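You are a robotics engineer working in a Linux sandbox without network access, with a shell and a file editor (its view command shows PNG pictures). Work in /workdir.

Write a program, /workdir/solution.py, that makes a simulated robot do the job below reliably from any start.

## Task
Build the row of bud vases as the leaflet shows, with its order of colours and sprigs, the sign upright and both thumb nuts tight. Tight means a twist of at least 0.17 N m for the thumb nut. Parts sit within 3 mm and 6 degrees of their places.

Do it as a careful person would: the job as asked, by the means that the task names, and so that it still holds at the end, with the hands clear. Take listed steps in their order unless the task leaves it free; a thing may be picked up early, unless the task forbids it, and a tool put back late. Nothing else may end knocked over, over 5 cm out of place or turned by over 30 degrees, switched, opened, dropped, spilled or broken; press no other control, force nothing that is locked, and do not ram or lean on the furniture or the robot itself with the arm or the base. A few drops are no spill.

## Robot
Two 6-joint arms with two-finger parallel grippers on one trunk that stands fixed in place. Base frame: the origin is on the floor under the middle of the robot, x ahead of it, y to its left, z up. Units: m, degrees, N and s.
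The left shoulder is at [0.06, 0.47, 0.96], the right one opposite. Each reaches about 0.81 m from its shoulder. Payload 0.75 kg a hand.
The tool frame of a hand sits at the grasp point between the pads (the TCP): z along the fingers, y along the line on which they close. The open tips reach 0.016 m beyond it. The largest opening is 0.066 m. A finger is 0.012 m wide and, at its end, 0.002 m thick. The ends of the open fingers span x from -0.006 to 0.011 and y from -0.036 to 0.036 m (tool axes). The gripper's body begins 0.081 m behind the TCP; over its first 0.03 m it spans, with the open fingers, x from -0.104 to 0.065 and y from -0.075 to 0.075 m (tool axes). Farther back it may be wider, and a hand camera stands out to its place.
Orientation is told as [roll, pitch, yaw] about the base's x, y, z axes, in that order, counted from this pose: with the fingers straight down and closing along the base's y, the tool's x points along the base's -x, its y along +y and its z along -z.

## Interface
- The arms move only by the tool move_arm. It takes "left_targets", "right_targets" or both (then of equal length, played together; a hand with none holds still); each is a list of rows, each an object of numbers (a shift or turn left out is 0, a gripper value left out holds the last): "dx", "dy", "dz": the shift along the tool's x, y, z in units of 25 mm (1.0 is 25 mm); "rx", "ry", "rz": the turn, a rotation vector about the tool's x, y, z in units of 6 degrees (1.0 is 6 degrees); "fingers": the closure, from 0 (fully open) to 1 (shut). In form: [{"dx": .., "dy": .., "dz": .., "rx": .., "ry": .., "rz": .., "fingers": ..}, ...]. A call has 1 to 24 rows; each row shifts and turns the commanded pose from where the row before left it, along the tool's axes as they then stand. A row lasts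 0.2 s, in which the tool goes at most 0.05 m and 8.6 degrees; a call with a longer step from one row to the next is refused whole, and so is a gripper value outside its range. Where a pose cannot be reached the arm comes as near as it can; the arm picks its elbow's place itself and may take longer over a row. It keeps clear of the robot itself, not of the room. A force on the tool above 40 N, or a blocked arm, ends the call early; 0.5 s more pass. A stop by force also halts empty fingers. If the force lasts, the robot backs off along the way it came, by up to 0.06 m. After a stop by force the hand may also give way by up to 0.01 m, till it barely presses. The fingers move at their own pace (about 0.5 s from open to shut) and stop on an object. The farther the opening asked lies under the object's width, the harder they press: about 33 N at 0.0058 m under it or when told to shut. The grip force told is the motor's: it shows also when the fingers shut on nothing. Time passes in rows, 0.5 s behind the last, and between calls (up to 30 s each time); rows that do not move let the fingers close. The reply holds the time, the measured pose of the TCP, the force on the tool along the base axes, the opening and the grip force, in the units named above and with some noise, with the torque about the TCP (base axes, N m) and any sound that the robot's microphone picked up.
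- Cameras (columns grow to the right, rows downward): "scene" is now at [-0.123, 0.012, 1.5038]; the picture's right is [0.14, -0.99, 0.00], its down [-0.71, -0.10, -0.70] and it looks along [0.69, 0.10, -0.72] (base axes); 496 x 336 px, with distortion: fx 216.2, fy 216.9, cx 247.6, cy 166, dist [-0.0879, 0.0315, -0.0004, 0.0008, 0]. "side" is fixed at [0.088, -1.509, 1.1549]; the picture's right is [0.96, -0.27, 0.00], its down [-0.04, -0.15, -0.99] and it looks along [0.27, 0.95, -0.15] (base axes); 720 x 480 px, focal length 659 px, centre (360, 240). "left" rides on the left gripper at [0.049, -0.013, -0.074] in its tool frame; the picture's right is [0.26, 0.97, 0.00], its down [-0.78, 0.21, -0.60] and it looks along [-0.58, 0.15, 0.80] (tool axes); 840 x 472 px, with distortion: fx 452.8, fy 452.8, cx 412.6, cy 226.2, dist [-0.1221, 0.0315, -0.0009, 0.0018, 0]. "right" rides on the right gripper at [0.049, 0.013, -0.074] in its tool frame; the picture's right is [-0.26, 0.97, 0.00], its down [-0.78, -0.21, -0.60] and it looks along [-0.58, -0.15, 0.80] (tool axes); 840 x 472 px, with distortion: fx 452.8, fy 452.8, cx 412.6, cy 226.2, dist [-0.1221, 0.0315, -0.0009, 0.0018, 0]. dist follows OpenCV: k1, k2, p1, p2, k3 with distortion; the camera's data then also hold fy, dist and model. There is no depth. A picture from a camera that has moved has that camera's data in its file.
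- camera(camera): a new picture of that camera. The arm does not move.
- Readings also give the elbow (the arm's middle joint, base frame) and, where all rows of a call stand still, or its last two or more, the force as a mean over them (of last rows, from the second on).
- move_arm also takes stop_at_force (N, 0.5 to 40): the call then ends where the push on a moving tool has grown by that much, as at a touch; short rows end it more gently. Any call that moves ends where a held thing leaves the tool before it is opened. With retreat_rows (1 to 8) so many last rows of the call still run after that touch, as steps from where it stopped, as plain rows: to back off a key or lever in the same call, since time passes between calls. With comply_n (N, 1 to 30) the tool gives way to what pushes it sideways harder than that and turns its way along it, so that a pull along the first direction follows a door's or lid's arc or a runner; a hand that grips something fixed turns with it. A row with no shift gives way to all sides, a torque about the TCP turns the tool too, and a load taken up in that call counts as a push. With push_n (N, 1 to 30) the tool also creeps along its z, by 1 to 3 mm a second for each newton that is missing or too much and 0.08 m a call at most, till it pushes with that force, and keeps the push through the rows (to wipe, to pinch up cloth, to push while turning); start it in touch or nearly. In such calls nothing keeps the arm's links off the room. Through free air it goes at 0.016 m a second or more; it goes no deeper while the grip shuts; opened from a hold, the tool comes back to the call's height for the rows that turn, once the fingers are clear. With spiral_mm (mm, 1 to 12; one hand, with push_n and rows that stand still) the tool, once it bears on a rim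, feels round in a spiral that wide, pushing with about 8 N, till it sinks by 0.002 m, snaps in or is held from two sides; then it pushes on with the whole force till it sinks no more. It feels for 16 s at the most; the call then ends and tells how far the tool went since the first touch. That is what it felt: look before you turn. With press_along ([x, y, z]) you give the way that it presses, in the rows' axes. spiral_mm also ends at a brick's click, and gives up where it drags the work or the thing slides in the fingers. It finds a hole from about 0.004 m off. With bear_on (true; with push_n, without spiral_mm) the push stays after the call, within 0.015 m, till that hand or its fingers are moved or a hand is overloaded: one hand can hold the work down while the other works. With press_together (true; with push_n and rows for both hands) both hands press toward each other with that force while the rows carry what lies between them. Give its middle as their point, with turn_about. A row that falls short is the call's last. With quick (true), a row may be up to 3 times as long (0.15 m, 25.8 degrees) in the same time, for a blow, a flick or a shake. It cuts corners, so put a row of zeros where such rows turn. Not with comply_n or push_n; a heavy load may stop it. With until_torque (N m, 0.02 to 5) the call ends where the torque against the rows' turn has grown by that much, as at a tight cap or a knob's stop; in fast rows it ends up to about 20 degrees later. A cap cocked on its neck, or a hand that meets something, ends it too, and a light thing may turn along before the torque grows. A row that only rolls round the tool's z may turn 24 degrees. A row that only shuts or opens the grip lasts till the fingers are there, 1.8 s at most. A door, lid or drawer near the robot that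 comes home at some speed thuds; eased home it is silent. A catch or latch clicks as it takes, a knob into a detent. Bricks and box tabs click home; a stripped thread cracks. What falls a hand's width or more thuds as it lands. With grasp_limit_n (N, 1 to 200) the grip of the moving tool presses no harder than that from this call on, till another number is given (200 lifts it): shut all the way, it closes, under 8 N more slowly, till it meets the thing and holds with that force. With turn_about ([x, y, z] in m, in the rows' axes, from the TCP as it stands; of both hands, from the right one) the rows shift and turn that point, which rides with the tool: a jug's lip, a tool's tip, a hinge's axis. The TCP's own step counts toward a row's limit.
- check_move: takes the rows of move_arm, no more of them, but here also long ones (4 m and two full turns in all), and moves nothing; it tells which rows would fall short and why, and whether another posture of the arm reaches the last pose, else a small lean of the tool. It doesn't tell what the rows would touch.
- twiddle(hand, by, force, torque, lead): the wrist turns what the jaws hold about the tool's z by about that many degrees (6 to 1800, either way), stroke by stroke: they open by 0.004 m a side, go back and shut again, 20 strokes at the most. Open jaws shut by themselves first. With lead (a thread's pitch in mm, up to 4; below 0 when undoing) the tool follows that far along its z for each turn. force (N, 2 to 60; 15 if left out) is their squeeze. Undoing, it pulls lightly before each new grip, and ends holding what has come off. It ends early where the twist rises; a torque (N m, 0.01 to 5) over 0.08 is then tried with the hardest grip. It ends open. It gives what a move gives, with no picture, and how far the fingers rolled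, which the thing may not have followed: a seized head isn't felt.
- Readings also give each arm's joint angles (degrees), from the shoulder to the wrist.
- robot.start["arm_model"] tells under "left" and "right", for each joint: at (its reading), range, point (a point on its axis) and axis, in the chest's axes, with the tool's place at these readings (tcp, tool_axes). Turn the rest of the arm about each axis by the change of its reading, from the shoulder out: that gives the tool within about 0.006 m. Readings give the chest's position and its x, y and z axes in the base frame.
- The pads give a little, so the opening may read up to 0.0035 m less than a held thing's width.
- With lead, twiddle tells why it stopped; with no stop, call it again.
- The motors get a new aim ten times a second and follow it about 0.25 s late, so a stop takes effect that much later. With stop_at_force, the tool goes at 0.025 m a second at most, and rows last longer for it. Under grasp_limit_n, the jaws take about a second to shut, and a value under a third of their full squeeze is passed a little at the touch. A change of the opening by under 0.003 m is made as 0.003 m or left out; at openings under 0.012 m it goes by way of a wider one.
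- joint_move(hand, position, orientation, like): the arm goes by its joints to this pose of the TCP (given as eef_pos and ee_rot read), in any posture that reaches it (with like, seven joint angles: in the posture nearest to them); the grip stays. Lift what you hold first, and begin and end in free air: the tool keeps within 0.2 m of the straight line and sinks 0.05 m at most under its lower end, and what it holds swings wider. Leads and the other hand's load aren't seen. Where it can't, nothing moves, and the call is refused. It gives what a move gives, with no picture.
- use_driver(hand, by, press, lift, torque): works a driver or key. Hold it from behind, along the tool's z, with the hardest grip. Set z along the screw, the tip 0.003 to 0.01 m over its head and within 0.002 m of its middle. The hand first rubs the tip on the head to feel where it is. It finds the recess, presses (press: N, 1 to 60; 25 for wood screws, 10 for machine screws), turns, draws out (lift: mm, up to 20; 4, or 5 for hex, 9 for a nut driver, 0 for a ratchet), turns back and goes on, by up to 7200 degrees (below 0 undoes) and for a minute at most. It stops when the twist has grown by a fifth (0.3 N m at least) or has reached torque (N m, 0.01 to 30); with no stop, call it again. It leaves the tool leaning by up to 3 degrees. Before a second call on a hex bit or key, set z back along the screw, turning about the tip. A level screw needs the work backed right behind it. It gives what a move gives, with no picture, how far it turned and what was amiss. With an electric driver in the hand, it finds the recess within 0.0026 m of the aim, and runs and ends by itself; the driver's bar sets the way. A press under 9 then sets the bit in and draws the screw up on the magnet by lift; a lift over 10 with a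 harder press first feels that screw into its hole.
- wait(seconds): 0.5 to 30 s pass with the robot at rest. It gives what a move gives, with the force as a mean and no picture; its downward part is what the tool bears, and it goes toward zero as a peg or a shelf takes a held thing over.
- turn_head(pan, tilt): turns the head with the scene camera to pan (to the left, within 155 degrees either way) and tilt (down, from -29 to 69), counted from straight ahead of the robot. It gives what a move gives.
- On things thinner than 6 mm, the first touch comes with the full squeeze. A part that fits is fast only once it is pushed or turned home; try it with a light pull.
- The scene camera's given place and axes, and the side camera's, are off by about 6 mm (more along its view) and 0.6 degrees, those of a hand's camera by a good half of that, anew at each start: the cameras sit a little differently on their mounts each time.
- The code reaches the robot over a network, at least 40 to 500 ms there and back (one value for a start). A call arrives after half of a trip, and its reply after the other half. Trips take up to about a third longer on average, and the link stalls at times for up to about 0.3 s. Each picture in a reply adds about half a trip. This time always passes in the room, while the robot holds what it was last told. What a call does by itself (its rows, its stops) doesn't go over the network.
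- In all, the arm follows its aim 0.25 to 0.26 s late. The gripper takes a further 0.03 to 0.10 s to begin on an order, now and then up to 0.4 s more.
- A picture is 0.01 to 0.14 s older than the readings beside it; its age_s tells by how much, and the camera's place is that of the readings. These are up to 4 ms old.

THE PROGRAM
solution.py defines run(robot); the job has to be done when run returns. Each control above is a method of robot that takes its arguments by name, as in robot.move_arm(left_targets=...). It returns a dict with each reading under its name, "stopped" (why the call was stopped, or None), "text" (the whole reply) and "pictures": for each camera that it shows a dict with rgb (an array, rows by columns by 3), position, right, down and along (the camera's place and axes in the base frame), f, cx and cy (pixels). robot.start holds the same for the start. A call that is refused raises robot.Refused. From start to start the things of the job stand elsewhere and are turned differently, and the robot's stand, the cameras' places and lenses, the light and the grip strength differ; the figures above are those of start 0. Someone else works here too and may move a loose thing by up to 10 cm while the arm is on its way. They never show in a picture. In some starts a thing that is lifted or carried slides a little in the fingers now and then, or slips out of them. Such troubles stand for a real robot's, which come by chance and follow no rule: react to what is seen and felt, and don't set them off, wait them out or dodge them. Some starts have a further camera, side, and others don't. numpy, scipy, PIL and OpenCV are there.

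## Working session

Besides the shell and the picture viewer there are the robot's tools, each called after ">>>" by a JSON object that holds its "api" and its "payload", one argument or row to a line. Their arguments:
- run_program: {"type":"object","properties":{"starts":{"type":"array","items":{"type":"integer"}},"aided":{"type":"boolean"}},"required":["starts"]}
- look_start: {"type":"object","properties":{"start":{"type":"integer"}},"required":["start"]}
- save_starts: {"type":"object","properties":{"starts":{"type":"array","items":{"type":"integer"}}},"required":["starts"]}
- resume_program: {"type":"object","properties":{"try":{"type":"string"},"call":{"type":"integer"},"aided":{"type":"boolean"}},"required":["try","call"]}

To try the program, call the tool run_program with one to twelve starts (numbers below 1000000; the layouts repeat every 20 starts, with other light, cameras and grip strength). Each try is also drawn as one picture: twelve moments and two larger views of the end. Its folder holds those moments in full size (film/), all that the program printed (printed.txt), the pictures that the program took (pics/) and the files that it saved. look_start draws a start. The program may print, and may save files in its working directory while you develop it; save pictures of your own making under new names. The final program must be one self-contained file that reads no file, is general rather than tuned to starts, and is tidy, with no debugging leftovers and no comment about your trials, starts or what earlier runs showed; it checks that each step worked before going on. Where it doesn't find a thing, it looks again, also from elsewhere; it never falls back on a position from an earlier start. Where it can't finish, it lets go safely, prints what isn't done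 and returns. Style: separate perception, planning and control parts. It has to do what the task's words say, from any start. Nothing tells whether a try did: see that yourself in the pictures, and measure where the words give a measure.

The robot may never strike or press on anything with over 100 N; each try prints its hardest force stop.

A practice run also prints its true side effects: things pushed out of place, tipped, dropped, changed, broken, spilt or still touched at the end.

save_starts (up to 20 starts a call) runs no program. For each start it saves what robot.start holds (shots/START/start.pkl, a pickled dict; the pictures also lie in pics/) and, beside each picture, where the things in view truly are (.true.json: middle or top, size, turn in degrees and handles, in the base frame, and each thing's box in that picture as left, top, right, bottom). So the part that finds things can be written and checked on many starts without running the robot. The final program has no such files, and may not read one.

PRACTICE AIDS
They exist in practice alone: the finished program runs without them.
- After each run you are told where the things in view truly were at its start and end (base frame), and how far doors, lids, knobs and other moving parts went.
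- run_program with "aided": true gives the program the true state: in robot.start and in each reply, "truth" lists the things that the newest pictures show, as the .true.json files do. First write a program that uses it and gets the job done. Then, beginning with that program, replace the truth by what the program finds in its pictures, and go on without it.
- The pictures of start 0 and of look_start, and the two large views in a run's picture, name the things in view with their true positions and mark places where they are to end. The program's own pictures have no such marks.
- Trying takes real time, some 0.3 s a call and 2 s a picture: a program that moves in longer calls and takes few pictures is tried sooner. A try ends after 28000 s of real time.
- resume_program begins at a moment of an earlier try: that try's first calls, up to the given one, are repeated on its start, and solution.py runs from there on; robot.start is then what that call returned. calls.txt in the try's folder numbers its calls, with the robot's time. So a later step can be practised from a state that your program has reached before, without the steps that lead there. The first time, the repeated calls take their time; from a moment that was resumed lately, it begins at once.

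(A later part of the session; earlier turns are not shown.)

View /workdir/dev/m.png

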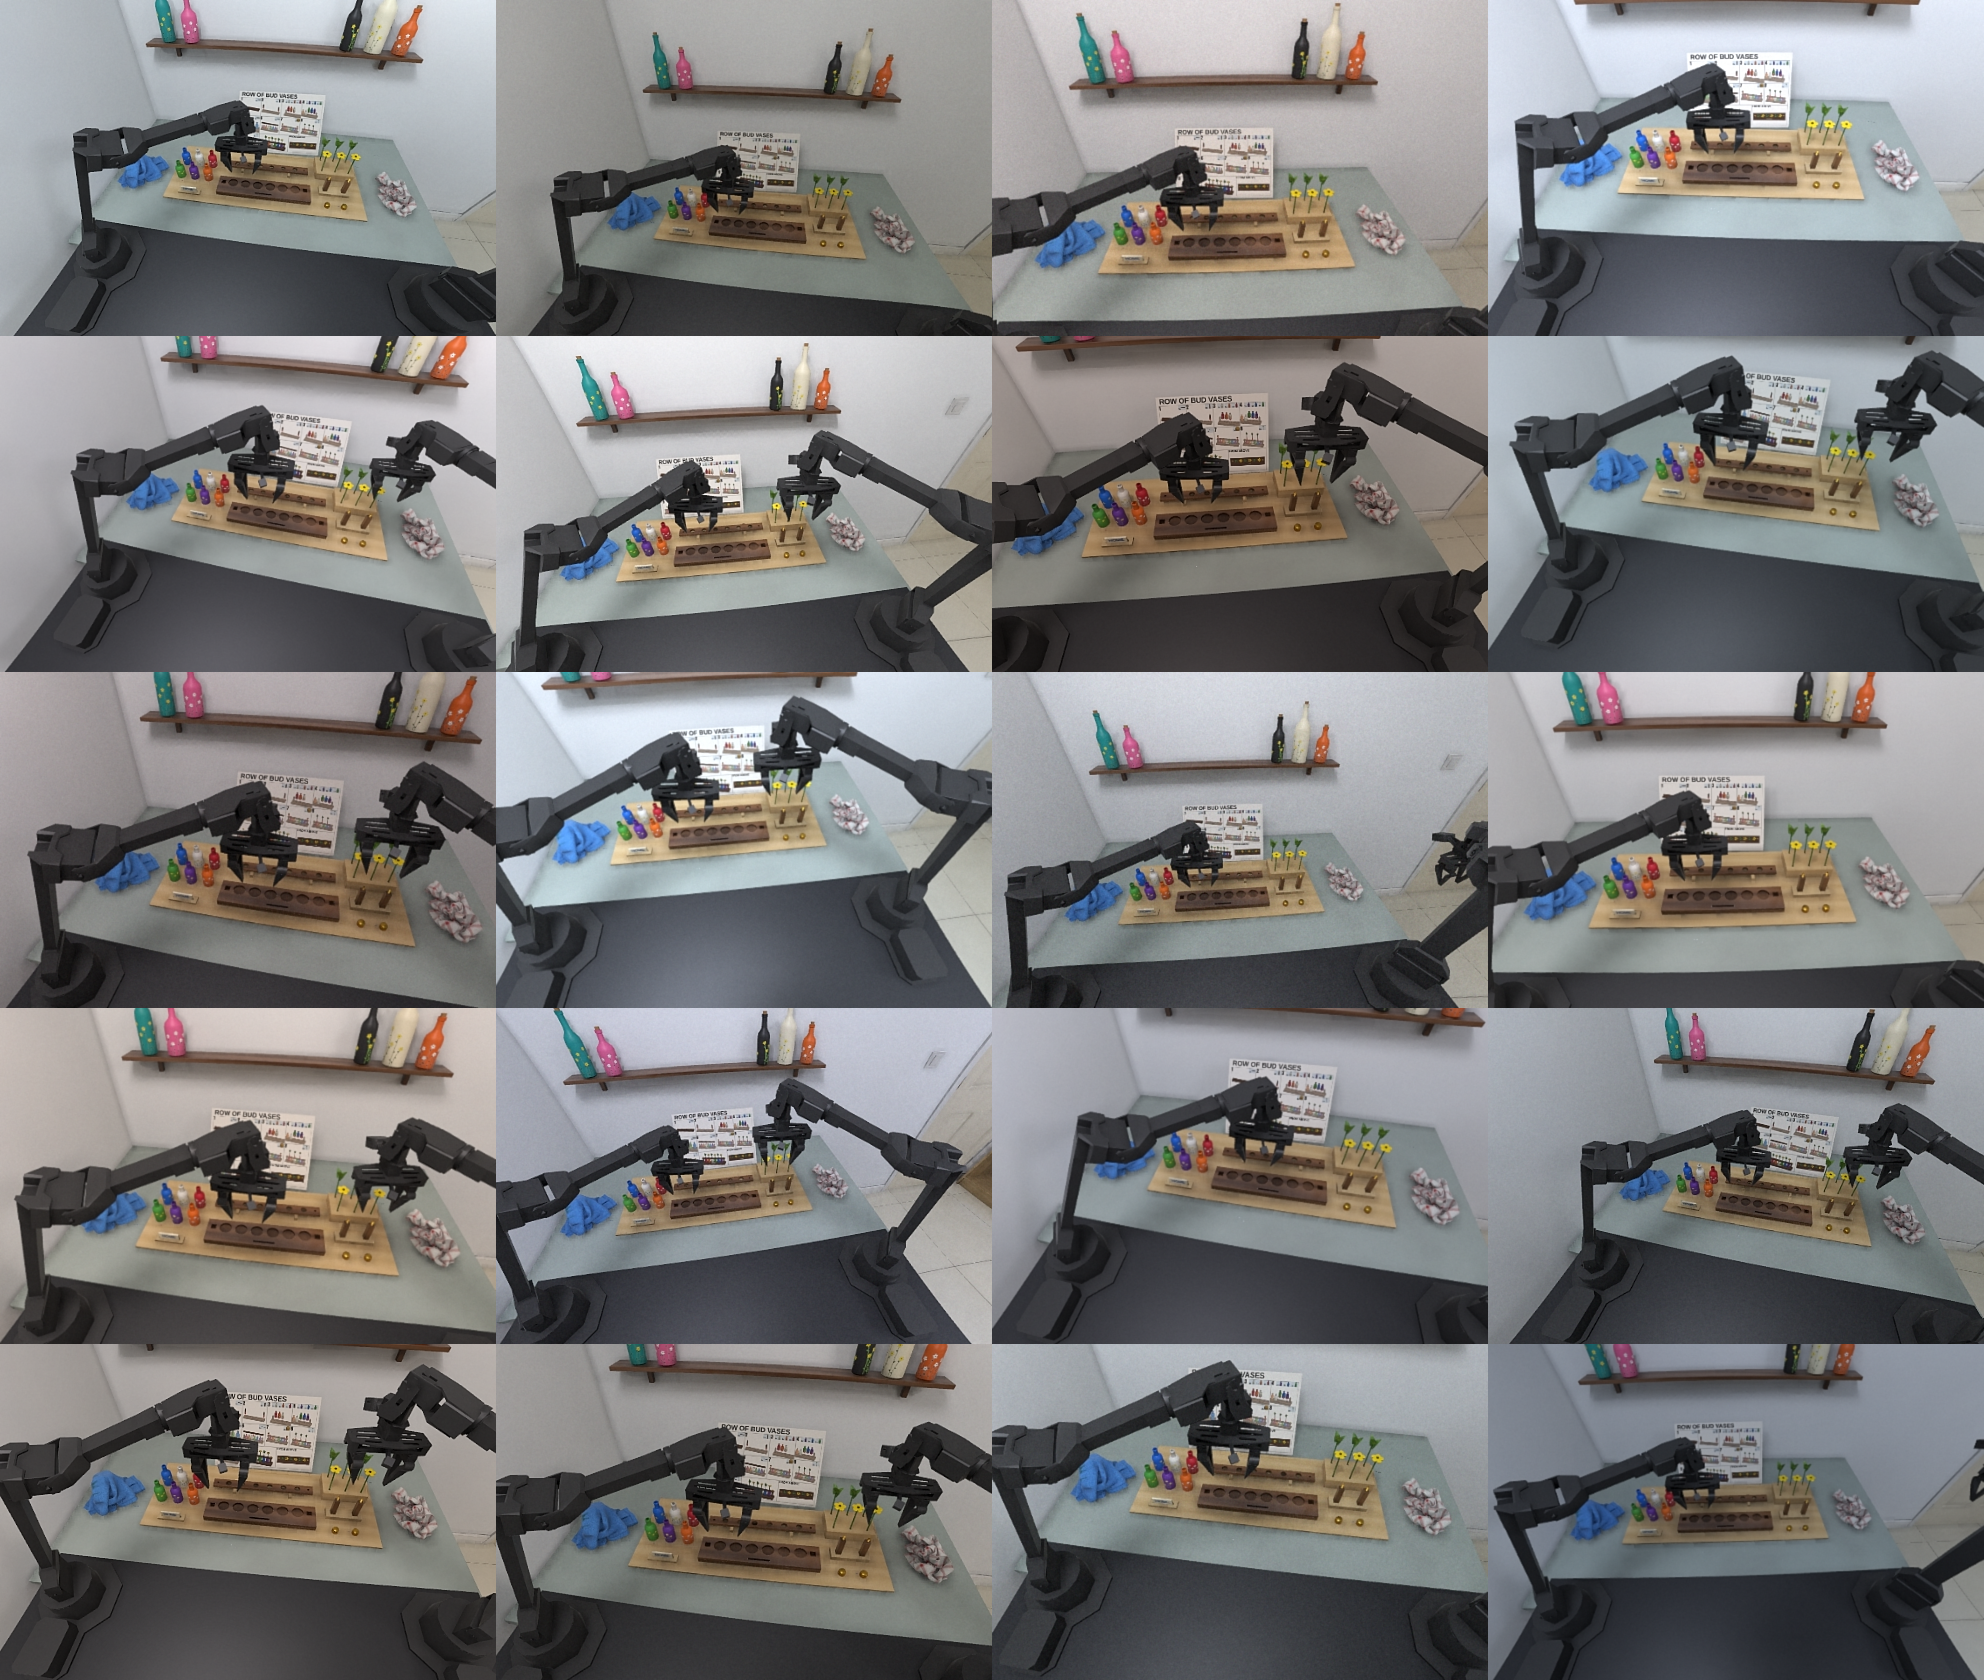

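View /workdir/dev/m2.png

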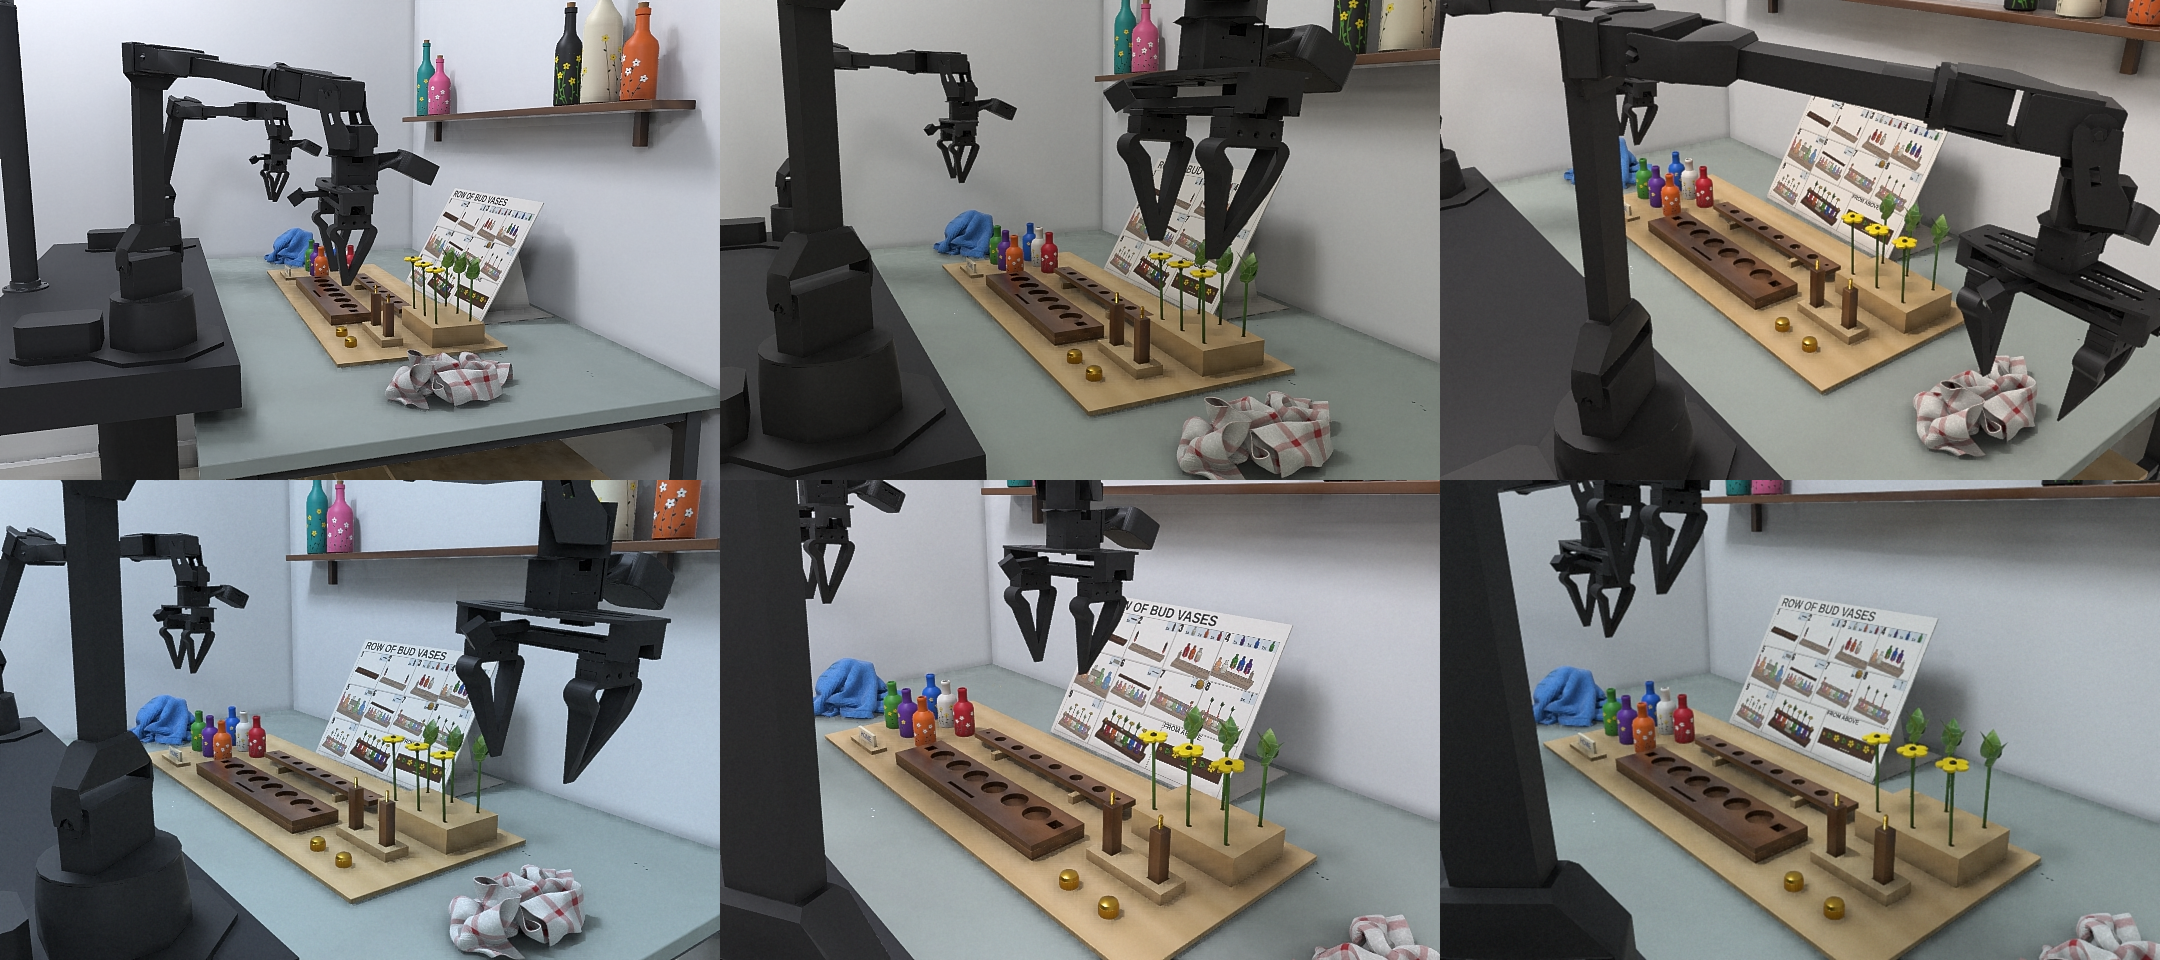

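```bash
cd /workdir
cat > dev/lib0.py <<'E'
import numpy as np, cv2, pickle, os, json, time
from scipy.spatial.transform import Rotation as Rot
R0=np.diag([-1.,1,-1])
def rpy(r,p,y): return Rot.from_euler('xyz',[r,p,y],degrees=True).as_matrix()@R0
class Arm:
    def __init__(s,robot,side):
        s.r=robot; s.side=side; s.last=robot.start
        s.p,s.R=s.meas()
    def meas(s):
        return np.array(s.last[s.side+'_eef_pos']),rpy(*s.last[s.side+'_ee_rot'])
    def show(s,tag=''):
        l=s.last;k=s.side
        p,R=s.meas()
        print(tag,k,'t',l['clock'],'cmd',s.p.round(4),'err',((p-s.p)*1000).round(1),Rot.from_matrix(R@s.R.T).as_rotvec(degrees=True).round(1),'F',l[k+'_force'],'T',l[k+'_wrist_torque'],'w',l[k+'_grip_width'],l[k+'_grasp_force'],'q',l[k+'_joint angles'],l['stopped'],list(l['pictures']))
    def go(s,p,R=None,step=0.04,ang=8,fingers=None,hold=0,**kw):
        p=np.array(p,float); R=s.R if R is None else R
        rv=Rot.from_matrix(s.R.T@R).as_rotvec(degrees=True)
        n=int(max(1,np.ceil(np.linalg.norm(p-s.p)/step),np.ceil(np.linalg.norm(rv)/ang)))
        d=(p-s.p)/n; rows=[]; Rc=s.R
        for i in range(n):
            t=Rc.T@d/0.025; r=rv/n/6
            row=dict(zip(['dx','dy','dz','rx','ry','rz'],map(float,[*t,*r])))
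            if fingers is not None: row['fingers']=fingers
            rows.append(row); Rc=Rc@Rot.from_rotvec(rv/n,degrees=True).as_matrix()
        rows+=[{'dx':0.}]*hold
        for i in range(0,len(rows),24):
            s.last=s.r.move_arm(**{s.side+'_targets':rows[i:i+24]},**kw)
        s.p,s.R=p,R
        s.show()
        return s.last
N=[0]
def snap(robot,cam,tag=''):
    r=robot.camera(camera=cam)
    pickle.dump(r,open(f'snap_{N[0]:03d}_{cam}{tag}.pkl','wb')); N[0]+=1
    return r
E
cat > dev/e1.py <<'E'
def run(robot):
    print(os.getcwd(), os.path.exists('/workdir/dev'), os.cpu_count())
    L=Arm(robot,'left'); R=Arm(robot,'right')
    r=L.go([0.45,0.05,1.05],rpy(0,-25,-10)); print(r['text']); print(r.keys())
    r=snap(robot,'left'); print(r['text']); print(r.keys()); print(r.get('truth'))
    L.go([0.58,0.03,0.98],rpy(0,-25,-10)); snap(robot,'left')
    for y in (0.11,0.02,-0.07):
        L.go([0.67,y,1.0],rpy(0,-25,-10)); snap(robot,'left')
        L.go([0.63,y,0.88],rpy(0,-25,-10)); snap(robot,'left')
    L.go([0.5,0.1,1.0],rpy(0,0,0))
    L.go([0.42,0.33,0.95],rpy(0,0,0)); r=snap(robot,'left'); print(r.get('truth'))
    L.go([0.37,0.33,0.84],rpy(0,0,0)); r=snap(robot,'left'); print(r.get('truth'))
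    L.go([0.35,0.33,1.0],rpy(0,0,0))
    R.go([0.35,-0.3,1.02],rpy(0,0,0)); snap(robot,'right')
    R.go([0.37,-0.28,0.86],rpy(0,0,0)); r=snap(robot,'right'); print(r.get('truth'))
    R.go([0.37,-0.28,1.0],rpy(0,0,0))
    R.go([0.54,-0.29,0.98],rpy(0,0,0)); r=snap(robot,'right')
    snap(robot,'scene')
E
cat dev/lib0.py dev/e1.py > solution.py
```

```text
(no output)
```

>>> {"api": "run_program", "payload": {
  "starts": [0],
  "aided": true
}}

```text
start 0: the program ran to its end; ended at 25 s after 30 calls; force stops 0; side effects: none; picture: runs/002_start0/film.png
truly, at the start (base frame, m): vase stand base middle [0.457, 0.022, 0.761], turned -90.0 degrees; square post middle [0.492, -0.243, 0.799], turned -90.0 degrees; square post middle [0.492, -0.323, 0.799], turned -90.0 degrees; red bud vase middle [0.582, 0.277, 0.796], turned -90.0 degrees; money plant sprig middle [0.656, -0.235, 0.835], turned -90.0 degrees; orange bud vase middle [0.497, 0.277, 0.796], turned -40.0 degrees; yellow silk flower middle [0.58, -0.231, 0.824], turned -90.0 degrees; white bud vase middle [0.582, 0.342, 0.796], turned 10.0 degrees; money plant sprig middle [0.656, -0.295, 0.835], turned -90.0 degrees; green bud vase middle [0.497, 0.407, 0.796], turned 60.0 degrees; yellow silk flower middle [0.58, -0.291, 0.824], turned -90.0 degrees; blue bud vase middle [0.582, 0.407, 0.796], turned 110.0 degrees; money plant sprig middle [0.656, -0.355, 0.835], turned -90.0 degrees; purple bud vase middle [0.497, 0.342, 0.796], turned 160.0 degrees; yellow silk flower middle [0.58, -0.351, 0.824], turned -90.0 degrees; neck rail middle [0.587, 0.022, 0.768], turned -90.0 degrees
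truly, at the end (base frame, m): vase stand base middle [0.429, 0.046, 0.761], turned -90.0 degrees; square post middle [0.492, -0.243, 0.799], turned -90.0 degrees; square post middle [0.492, -0.323, 0.799], turned -90.0 degrees; red bud vase middle [0.582, 0.277, 0.796], turned -90.0 degrees; money plant sprig middle [0.656, -0.235, 0.835], turned -90.0 degrees; orange bud vase middle [0.497, 0.277, 0.796], turned -40.0 degrees; yellow silk flower middle [0.58, -0.231, 0.824], turned -90.0 degrees; white bud vase middle [0.582, 0.342, 0.796], turned 10.0 degrees; money plant sprig middle [0.656, -0.295, 0.835], turned -90.0 degrees; green bud vase middle [0.497, 0.407, 0.796], turned 60.0 degrees; yellow silk flower middle [0.58, -0.291, 0.824], turned -90.0 degrees; blue bud vase middle [0.582, 0.407, 0.796], turned 110.0 degrees; money plant sprig middle [0.656, -0.355, 0.835], turned -90.0 degrees; purple bud vase middle [0.497, 0.342, 0.796], turned 160.0 degrees; yellow silk flower middle [0.58, -0.351, 0.824], turned -90.0 degrees; neck rail middle [0.587, 0.022, 0.768], turned -90.0 degrees
ze': [0.018, 0.018, 0.1], 'yaw': -90.0, 'tilt': 0, 'foot_top_z': [0.749, 0.849]}, {'name': 'square post', 'centre': [0.492, -0.323, 0.799], 'size': [0.018, 0.018, 0.1], 'yaw': -90.0, 'tilt': 0, 'foot_top_z': [0.749, 0.849]}, {'name': 'red bud vase', 'centre': [0.582, 0.277, 0.796], 'size': [0.04, 0.04, 0.094], 'yaw': -90.0, 'tilt': 0, 'foot_top_z': [0.749, 0.843]}, {'name': 'money plant sprig', 'centre': [0.656, -0.235, 0.835], 'size': [0.038, 0.036, 0.172], 'yaw': -90.0, 'tilt': 3, 'foot_top_z': [0.748, 0.922]}, {'name': 'orange bud vase', 'centre': [0.497, 0.277, 0.796], 'size': [0.04, 0.04, 0.094], 'yaw': -40.0, 'tilt': 0, 'foot_top_z': [0.749, 0.843]}, {'name': 'yellow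 silk flower', 'centre': [0.58, -0.231, 0.824], 'size': [0.038, 0.036, 0.15], 'yaw': -90.0, 'tilt': 3, 'foot_top_z': [0.748, 0.9]}, {'name': 'white bud vase', 'centre': [0.582, 0.342, 0.796], 'size': [0.04, 0.04, 0.094], 'yaw': 10.0, 'tilt': 0, 'foot_top_z': [0.749, 0.843]}, {'name': 'money plant sprig', 'centre': [0.656, -0.295, 0.835], 'size': [0.038, 0.036, 0.172], 'yaw': -90.0, 'tilt': 3, 'foot_top_z': [0.748, 0.922]}, {'name': 'green bud vase', 'centre': [0.497, 0.407, 0.796], 'size': [0.04, 0.04, 0.094], 'yaw': 60.0, 'tilt': 0, 'foot_top_z': [0.749, 0.843]}, {'name': 'yellow silk flower', 'centre': [0.58, -0.291, 0.824], 'size': [0.038, 0.036, 0.15], 'yaw': -90.0, 'tilt': 3, 'foot_top_z': [0.748, 0.9]}, {'name': 'blue bud vase', 'centre': [0.582, 0.407, 0.796], 'size': [0.04, 0.04, 0.094], 'yaw': 110.0, 'tilt': 0, 'foot_top_z': [0.749, 0.843]}, {'name': 'money plant sprig', 'centre': [0.656, -0.355, 0.835], 'size': [0.038, 0.036, 0.172], 'yaw': -90.0, 'tilt': 3, 'foot_top_z': [0.748, 0.922]}, {'name': 'purple bud vase', 'centre': [0.497, 0.342, 0.796], 'size': [0.04, 0.04, 0.094], 'yaw': 160.0, 'tilt': 0, 'foot_top_z': [0.749, 0.843]}, {'name': 'yellow silk flower', 'centre': [0.58, -0.351, 0.824], 'size': [0.038, 0.036, 0.15], 'yaw': -90.0, 'tilt': 3, 'foot_top_z': [0.748, 0.9]}, {'name': 'neck rail', 'centre': [0.587, 0.022, 0.768], 'size': [0.39, 0.038, 0.01], 'yaw': -90.0, 'tilt': 0, 'foot_top_z': [0.763, 0.773]}]
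 right t 23.7 cmd [ 0.37 -0.28  1.  ] err [ -0.5  -4.  -13.7] [-2.1  1.1 -0.1] F [0.3, -0.5, -5.3] T [-0.02, -0.09, 0.1] w 0.066 0.1 q [31.6, 3.2, 0.0, 100.3, -1.2, 78.5, 31.9] None []
 right t 25.3 cmd [ 0.54 -0.29  0.98] err [-3.3 -1.7 -6.4] [-1.5  0.7 -0.3] F [-14.2, -5.3, -3.9] T [-0.01, -0.12, -0.09] w 0.066 0.2 q [20.9, 33.0, 0.0, 58.2, -1.1, 90.1, 21.1] None []
```

```bash
cd /workdir; ls runs runs/002_start0 runs/002_start0/*/ | head -120 | tr '\n' ' '; cut -c1-260 runs/002_start0/printed.txt; head -5 runs/002_start0/calls.txt | cut -c1-300
```

```text
runs: 002_start0  runs/002_start0: calls.txt film film.png pics printed.txt snap_000_left.pkl snap_001_left.pkl snap_002_left.pkl snap_003_left.pkl snap_004_left.pkl snap_005_left.pkl snap_006_left.pkl snap_007_left.pkl snap_008_left.pkl snap_009_left.pkl snap_010_right.pkl snap_011_right.pkl snap_012_right.pkl snap_013_scene.pkl solution.py  runs/002_start0/film/: 00_0s.png 01_5s.png 02_5s.png 03_11s.png 04_11s.png 05_17s.png 06_17s.png 07_22s.png 08_22s.png 09_25s.png 10_25s.png 11_25s.png  runs/002_start0/pics/: 000_left.json 000_left.png 000_right.json 000_right.png 000_scene.json 000_scene.png 000_side.json 000_side.png 002_left.json 002_left.png 004_left.json 004_left.png 006_left.json 006_left.png 009_left.json 009_left.png 011_left.json 011_left.png 013_left.json 013_left.png 015_left.json 015_left.png 018_left.json 018_left.png 021_left.json 021_left.png 024_left.json 024_left.png 027_right.json 027_right.png 030_right.json 030_right.png 033_right.json 033_right.png 034_scene.json 034_scene.png /workdir/runs/002_start0 True 2
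 left t 1.5 cmd [0.45 0.05 1.05] err [-4.7  0.1  0.4] [-0.1  0.7 -0.1] F [-10.8, 12.0, -5.3] T [-0.01, 0.16, 0.12] w 0.066 0.0 q [53.0, 32.5, 0.0, 47.6, -16.3, 81.9, 42.7] None []
clock: 1.5
left_eef_pos: [0.4453, 0.0501, 1.0504]
left_ee_rot: [-0.2, -24.3, -10.0]
left_force: [-10.8, 12.0, -5.3]
left_wrist_torque: [-0.01, 0.16, 0.12]
left_grip_width: 0.066
left_grasp_force: 0.0
left_joint angles: [53.0, 32.5, 0.0, 47.6, -16.3, 81.9, 42.7]
left_elbow: [0.1871, 0.3008, 1.181]
right_eef_pos: [0.2843, -0.7541, 0.9999]
right_ee_rot: [1.1, 1.0, -0.2]
right_force: [-1.0, 1.2, -0.1]
right_wrist_torque: [-0.06, -0.11, 0.02]
right_grip_width: 0.066
right_grasp_force: 0.0
right_joint angles: [-51.6, 2.6, 0.0, 98.5, -0.2, 80.5, -51.5]
right_elbow: [0.105, -0.5269, 1.2569]
left joints allow a turn about the tool's z of: [210.0, -130.0]
chest position: [0.0, -0.0, 0.96]
chest axes: [[1.0, 0.0, 0.0], [0.0, 1.0, 0.0], [0.0, 0.0, 1.0]]
head pan, tilt: [8.2, 45.7]
dict_keys(['stopped', 'text', 'clock', 'left_eef_pos', 'left_ee_rot', 'left_force', 'left_wrist_torque', 'left_grip_width', 'left_grasp_force', 'left_joint angles', 'left_elbow', 'right_eef_pos', 'right_ee_rot', 'right_force', 'right_wrist_torque', 'right_grip
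taken
dict_keys(['stopped', 'text', 'taken', 'truth', 'pictures'])
[{'name': 'vase stand base', 'centre': [0.457, 0.022, 0.761], 'size': [0.4, 0.09, 0.024], 'yaw': -90.0, 'tilt': 0, 'foot_top_z': [0.749, 0.773]}, {'name': 'square post', 'centre': [0.492, -0.243, 0.799], 'size': [0.018, 0.018, 0.1], 'yaw': -90.0, 'tilt': 0, 'f
 left t 3.0 cmd [0.58 0.03 0.98] err [-65.5  10.3  33.9] [0.  0.2 0.3] F [-8.0, 8.6, -2.8] T [-0.05, -0.1, 0.12] w 0.066 0.1 q [48.1, 53.1, 0.0, 16.8, -15.1, 90.2, 35.7] None []
 left t 3.9 cmd [0.67 0.11 1.  ] err [-140.6  -55.5   11.7] [0.2 0.5 0.4] F [4.0, -4.6, 0.6] T [0.09, 0.09, 0.15] w 0.066 0.1 q [46.0, 53.2, 0.0, 16.9, -14.3, 89.8, 33.9] None []
 left t 5.4 cmd [0.63 0.11 0.88] err [-141.5  -54.1    4.5] [0.7 1.  0.1] F [11.1, -12.8, -1.4] T [0.06, 0.12, -0.07] w 0.066 0.0 q [49.1, 41.3, 0.0, 63.9, -18.2, 57.5, 46.6] None []
 left t 6.8 cmd [0.67 0.02 1.  ] err [-159.2  -11.   -40. ] [-0.3 -0.1  0.5] F [-4.1, 4.1, 1.6] T [-0.04, -0.14, 0.1] w 0.066 0.0 q [50.5, 59.4, 0.0, 15.4, -16.0, 85.9, 39.5] None []
 left t 8.3 cmd [0.63 0.02 0.88] err [-161.3  -11.3  -49.4] [0.7 0.6 0.2] F [9.4, -12.0, -1.9] T [0.07, 0.1, 0.01] w 0.066 0.0 q [53.9, 50.7, 0.0, 57.0, -20.5, 56.4, 52.8] None []
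 left t 9.6 cmd [ 0.67 -0.07  1.  ] err [-183.1   40.1 -110.3] [ 0.  -0.   0.5] F [-3.9, 6.4, 0.8] T [-0.04, -0.11, 0.1] w 0.066 0.1 q [54.7, 66.5, 0.0, 14.7, -17.7, 81.1, 45.2] None []
 left t 11.1 cmd [ 0.63 -0.07  0.88] err [-174.3   38.1  -92.1] [-1.2 -1.2  0.7] F [3.8, -5.0, 11.3] T [-0.31, 0.25, -0.17] w 0.0654 0.0 q [57.5, 59.8, 0.0, 48.2, -22.9, 55.3, 58.8] None []
 left t 13.3 cmd [0.5 0.1 1. ] err [-185.9   38.2 -115.3] [ 0.  -0.1  0.1] F [5.3, -8.7, -3.0] T [-0.07, -0.14, 0.04] w 0.066 0.1 q [52.6, 18.7, 0.0, 99.2, -0.1, 62.0, 52.7] None []
 left t 15.3 cmd [0.42 0.33 0.95] err [-184.2   36.2 -111.1] [-0.7 -0.2 -0.1] F [3.6, -4.0, -2.8] T [0.06, 0.06, 0.03] w 0.066 0.1 q [30.1, -10.0, 0.0, 149.2, 0.8, 40.4, 29.3] None []
[{'name': 'vase stand base', 'centre': [0.429, 0.046, 0.761], 'size': [0.4, 0.09, 0.024], 'yaw': -90.0, 'tilt': 0, 'foot_top_z': [0.749, 0.773]}, {'name': 'square post', 'centre': [0.492, -0.243, 0.799], 'size': [0.018, 0.018, 0.1], 'yaw': -90.0, 'tilt': 0, 'f
 left t 16.7 cmd [0.37 0.33 0.84] err [-162.8   35.6  -68.7] [-1.1 -0.8 -0.2] F [3.1, 0.4, 4.5] T [0.09, 0.06, -0.16] w 0.066 0.0 q [34.9, 4.0, 0.0, 157.4, 1.6, 17.5, 33.1] None []
[{'name': 'vase stand base', 'centre': [0.429, 0.046, 0.761], 'size': [0.4, 0.09, 0.024], 'yaw': -90.0, 'tilt': 0, 'foot_top_z': [0.749, 0.773]}, {'name': 'square post', 'centre': [0.492, -0.243, 0.799], 'size': [0.018, 0.018, 0.1], 'yaw': -90.0, 'tilt': 0, 'f
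 left t 17.5 cmd [0.35 0.33 1.  ] err [-143.5   35.6 -229.5] [-1.1 -0.8 -0.2] F [3.0, -0.3, 3.7] T [0.06, 0.06, -0.15] w 0.066 0.2 q [34.9, 4.1, 0.0, 157.5, 1.6, 17.2, 33.1] None []
 right t 20.5 cmd [ 0.35 -0.3   1.02] err [-3.4 -3.  -6.2] [-1.2  0.4  0. ] F [-7.3, -5.0, -4.4] T [0.05, -0.05, 0.09] w 0.066 0.1 q [30.7, -3.8, 0.0, 103.4, -0.8, 81.4, 30.7] None []
 right t 22.2 cmd [ 0.37 -0.28  0.86] err [ 3.4 -4.9  0. ] [-1.  -0.3 -0.1] F [2.5, 1.1, 3.2] T [0.0, 0.09, 0.05] w 0.066 0.1 q [31.1, 12.8, 0.0, 113.9, -1.2, 53.6, 31.9] None []
[{'name': 'vase stand base', 'centre': [0.429, 0.046, 0.761], 'size': [0.4, 0.09, 0.024], 'yaw': -90.0, 'tilt': 0, 'foot_top_z': [0.749, 0.773]}, {'name': 'square post', 'centre': [0.492, -0.243, 0.799], 'size': [0.018, 0.018, 0.1], 'yaw': -90.0, 'tilt': 0, 'f
 right t 23.7 cmd [ 0.37 -0.28  1.  ] err [ -0.5  -4.  -13.7] [-2.1  1.1 -0.1] F [0.3, -0.5, -5.3] T [-0.02, -0.09, 0.1] w 0.066 0.1 q [31.6, 3.2, 0.0, 100.3, -1.2, 78.5, 31.9] None []
 right t 25.3 cmd [ 0.54 -0.29  0.98] err [-3.3 -1.7 -6.4] [-1.5  0.7 -0.3] F [-14.2, -5.3, -3.9] T [-0.01, -0.12, -0.09] w 0.066 0.2 q [20.9, 33.0, 0.0, 58.2, -1.1, 90.1, 21.1] None []
1 1.5 s move_arm
2 1.6 s camera
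3 3.0 s move_arm
4 3.1 s camera
5 3.9 s move_arm
```

```bash
cd /workdir; cat > dev/mont.py <<'E'
import sys
from PIL import Image, ImageDraw
# usage: mont.py out cols scale rot files...
out,cols,sc,rot=sys.argv[1],int(sys.argv[2]),float(sys.argv[3]),int(sys.argv[4])
fs=sys.argv[5:]
ims=[Image.open(f).convert('RGB').rotate(rot,expand=True) for f in fs]
ims=[i.resize((int(i.width*sc),int(i.height*sc)),Image.LANCZOS) for i in ims]
W=max(i.width for i in ims);H=max(i.height for i in ims)
m=Image.new('RGB',(W*cols,H*((len(ims)+cols-1)//cols)))
for k,i in enumerate(ims):
    ImageDraw.Draw(i).text((2,2),fs[k].split('/')[-1],fill=(255,0,255))
    m.paste(i,(k%cols*W,k//cols*H))
m.save(out)
E
P=runs/002_start0/pics; python3 dev/mont.py dev/m.png 2 1 180 $P/002_left.png $P/006_left.png $P/015_left.png $P/027_right.png $P/030_right.png $P/033_right.png
```

```text
(no output)
```

View /workdir/dev/m.png

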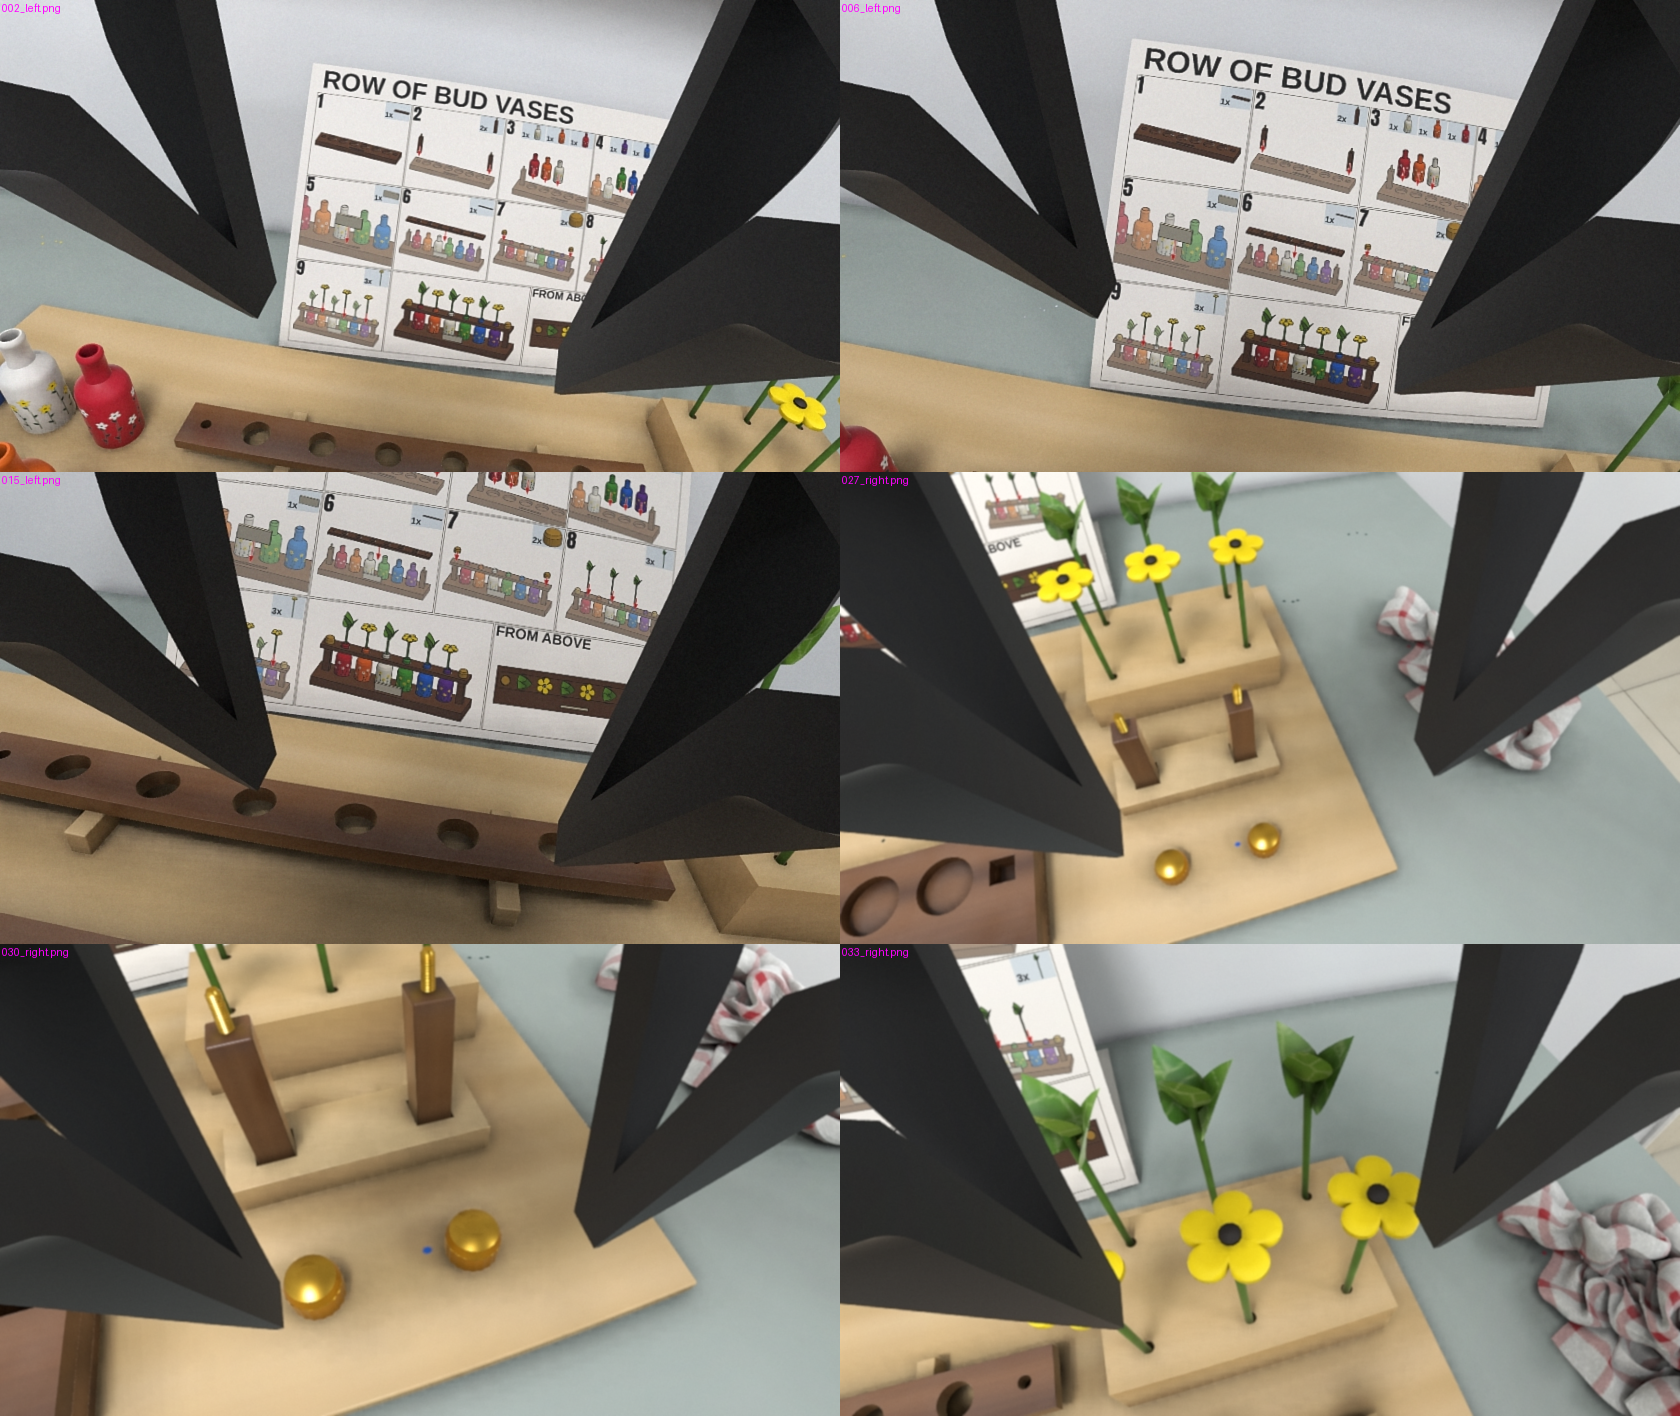

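```bash
cd /workdir
cat > dev/lib1.py <<'E'
import numpy as np, cv2, pickle, os, json, time
from scipy.spatial.transform import Rotation as Rot
np.set_printoptions(suppress=True,linewidth=200)
R0=np.diag([-1.,1,-1])
def rpy(r,p,y): return Rot.from_euler('xyz',[r,p,y],degrees=True).as_matrix()@R0
def rot(v): return cv2.Rodrigues(np.asarray(v,float))[0]
def rlog(R): return Rot.from_matrix(R).as_rotvec()
J6=[0,1,3,4,5,6]
class Chain:
    def __init__(s,start,side):
        m=start['arm_model'][side]; o=np.array([0,0,0.96])
        s.q0=np.radians(m['at'])[J6]; s.pt=np.array(m['point'])[J6]+o
        ax=np.array(m['axis'])[J6]; s.ax=ax/np.linalg.norm(ax,axis=1)[:,None]
        s.p0=np.array(m['tcp'])+o; s.R0=Rot.from_matrix(np.array(m['tool_axes']).T).as_matrix()
        s.lim=np.radians(m['range'])[J6]
    def fk(s,q,jac=False):
        R=np.eye(3);t=np.zeros(3);A=[];P=[]
        for i in range(6):
            A.append(R@s.ax[i]);P.append(R@s.pt[i]+t)
            Ri=rot(s.ax[i]*(q[i]-s.q0[i])); t=t+R@(s.pt[i]-Ri@s.pt[i]); R=R@Ri
        p=R@s.p0+t;R=R@s.R0
        if not jac: return p,R
        A=np.array(A);P=np.array(P)
        return p,R,np.vstack([np.cross(A,p-P).T,A.T])
    def ik(s,p,R,q):
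        q=np.array(q,float)
        for _ in range(60):
            pp,RR,J=s.fk(q,True); e=np.r_[p-pp,rlog(R@RR.T)]
            if np.abs(e).max()<1e-7: return q
            d=np.linalg.solve(J.T@J+1e-7*np.eye(6),J.T@e); q+=d*min(1,0.3/np.abs(d).max())
        return None
LOG=[]
class Arm:
    def __init__(s,robot,side):
        s.r=robot; s.side=side; s.last=robot.start; s.ch=Chain(robot.start,side)
        s.p,s.R=s.meas(); s.qc=s.q()
    def meas(s): return np.array(s.last[s.side+'_eef_pos']),rpy(*s.last[s.side+'_ee_rot'])
    def q(s): return s.ch.ik(*s.meas(),np.radians(s.last[s.side+'_joint angles'])[J6])
    def show(s,tag=''):
        l=s.last;k=s.side
        p,R=s.meas()
        print(tag,k,'t',l['clock'],'cmd',s.p.round(4),'err',((p-s.p)*1000).round(1),np.degrees(rlog(R@s.R.T)).round(1),'F',l[k+'_force'],'T',l[k+'_wrist_torque'],'w',l[k+'_grip_width'],l[k+'_grasp_force'],'q',l[k+'_joint angles'],l['stopped'])
    def send(s,poses,fingers=None,**kw):
        rows=[]
        for p,R in poses:
            t=s.R.T@(p-s.p)/0.025; r=np.degrees(rlog(s.R.T@R))/6
            row=dict(zip(['dx','dy','dz','rx','ry','rz'],map(float,[*t,*r])))
            if fingers is not None: row['fingers']=fingers
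            rows.append(row); s.p,s.R=p,R
            q=s.ch.ik(p,R,s.qc); assert q is not None and q[2]>np.radians(20),('unreachable',p); s.qc=q
        for i in range(0,len(rows),24):
            s.last=s.r.move_arm(**{s.side+'_targets':rows[i:i+24]},**kw)
        s.log()
    def log(s): LOG.append(dict(side=s.side,p=s.p,R=s.R,qc=s.qc,q=s.q(),r={k:v for k,v in s.last.items() if k not in('pictures','text')}))
    def go(s,p,R=None,step=0.04,ang=8,fingers=None,hold=0,**kw):
        p=np.array(p,float); R=s.R if R is None else R
        rv=rlog(s.R.T@R)
        n=int(max(1,np.ceil(np.linalg.norm(p-s.p)/step),np.ceil(np.degrees(np.linalg.norm(rv))/ang)))
        s.send([(s.p+(p-s.p)*i/n,s.R@rot(rv*i/n)) for i in range(1,n+1)]+[(p,R)]*hold,fingers,**kw)
    def jmove(s,p,e):
        s.last=s.r.joint_move(hand=s.side,position=list(map(float,p)),orientation=list(map(float,e)),like=s.last[s.side+'_joint angles'])
        s.p=np.array(p,float);s.R=rpy(*e);s.qc=s.ch.ik(s.p,s.R,s.q()); s.log()
    def snap(s,tag='',cam=None):
        r=s.r.camera(camera=cam or s.side)
        pic=r['pictures'][cam or s.side]
        d=dict(LOG[-1]) if LOG else {}
        d.update(pic=pic,cam=cam or s.side,tag=tag,truth=r.get('truth'),reading={k:v for k,v in s.last.items() if k not in('pictures','text')})
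        pickle.dump(d,open(f'snap_{N[0]:03d}.pkl','wb')); cv2.imwrite(f'snap_{N[0]:03d}.jpg',pic['rgb'][...,::-1]); N[0]+=1
        return pic
N=[0]
def dump(robot): pickle.dump((LOG,{k:v for k,v in robot.start.items() if k!='pictures'}),open('log.pkl','wb'))
E
cat > solution.py <<'E'
import sys; sys.path.insert(0,'/workdir/dev')
from lib1 import *
def run(robot):
    t0=time.time()
    L=Arm(robot,'left'); R=Arm(robot,'right')
    print(robot.check_move(left_targets=[{'dx':0.}])['text'])
    print(robot.check_move(left_targets=[{'dx':-20.}])['text'])
    L.go(L.p,hold=3); L.show()
    L.jmove([0.36,0.2,1.0],[0,0,0]); L.show(); print(L.last['text'][:200])
    L.go(L.p,hold=3); L.show()
    R.jmove([0.33,-0.35,1.05],[0,0,0]); R.show()
    rng=np.random.default_rng(0)
    for A,p,e in ((L,[0.45,0.2,0.93],(0,0,0)),(L,[0.45,-0.08,0.95],(0,-50,-55)),(R,[0.42,-0.16,0.93],(0,0,0))):
        A.go(p,rpy(*e)); A.show(); q0=A.qc.copy()
        per=np.array([24,28,32,20,36,26]); amp=np.radians([1.2,1.2,1.5,2,2,2])
        for k in range(60):
            tri=2/np.pi*np.arcsin(np.sin(2*np.pi*k/per))
            A.send([A.ch.fk(q0+amp*tri)])
        A.show()
        for k in range(3): A.go(A.p,hold=4); A.show()
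        if A is L: L.go([0.36,0.3,1.0],rpy(0,0,0))
    dump(robot); print(time.time()-t0)
E
```

```text
(no output)
```

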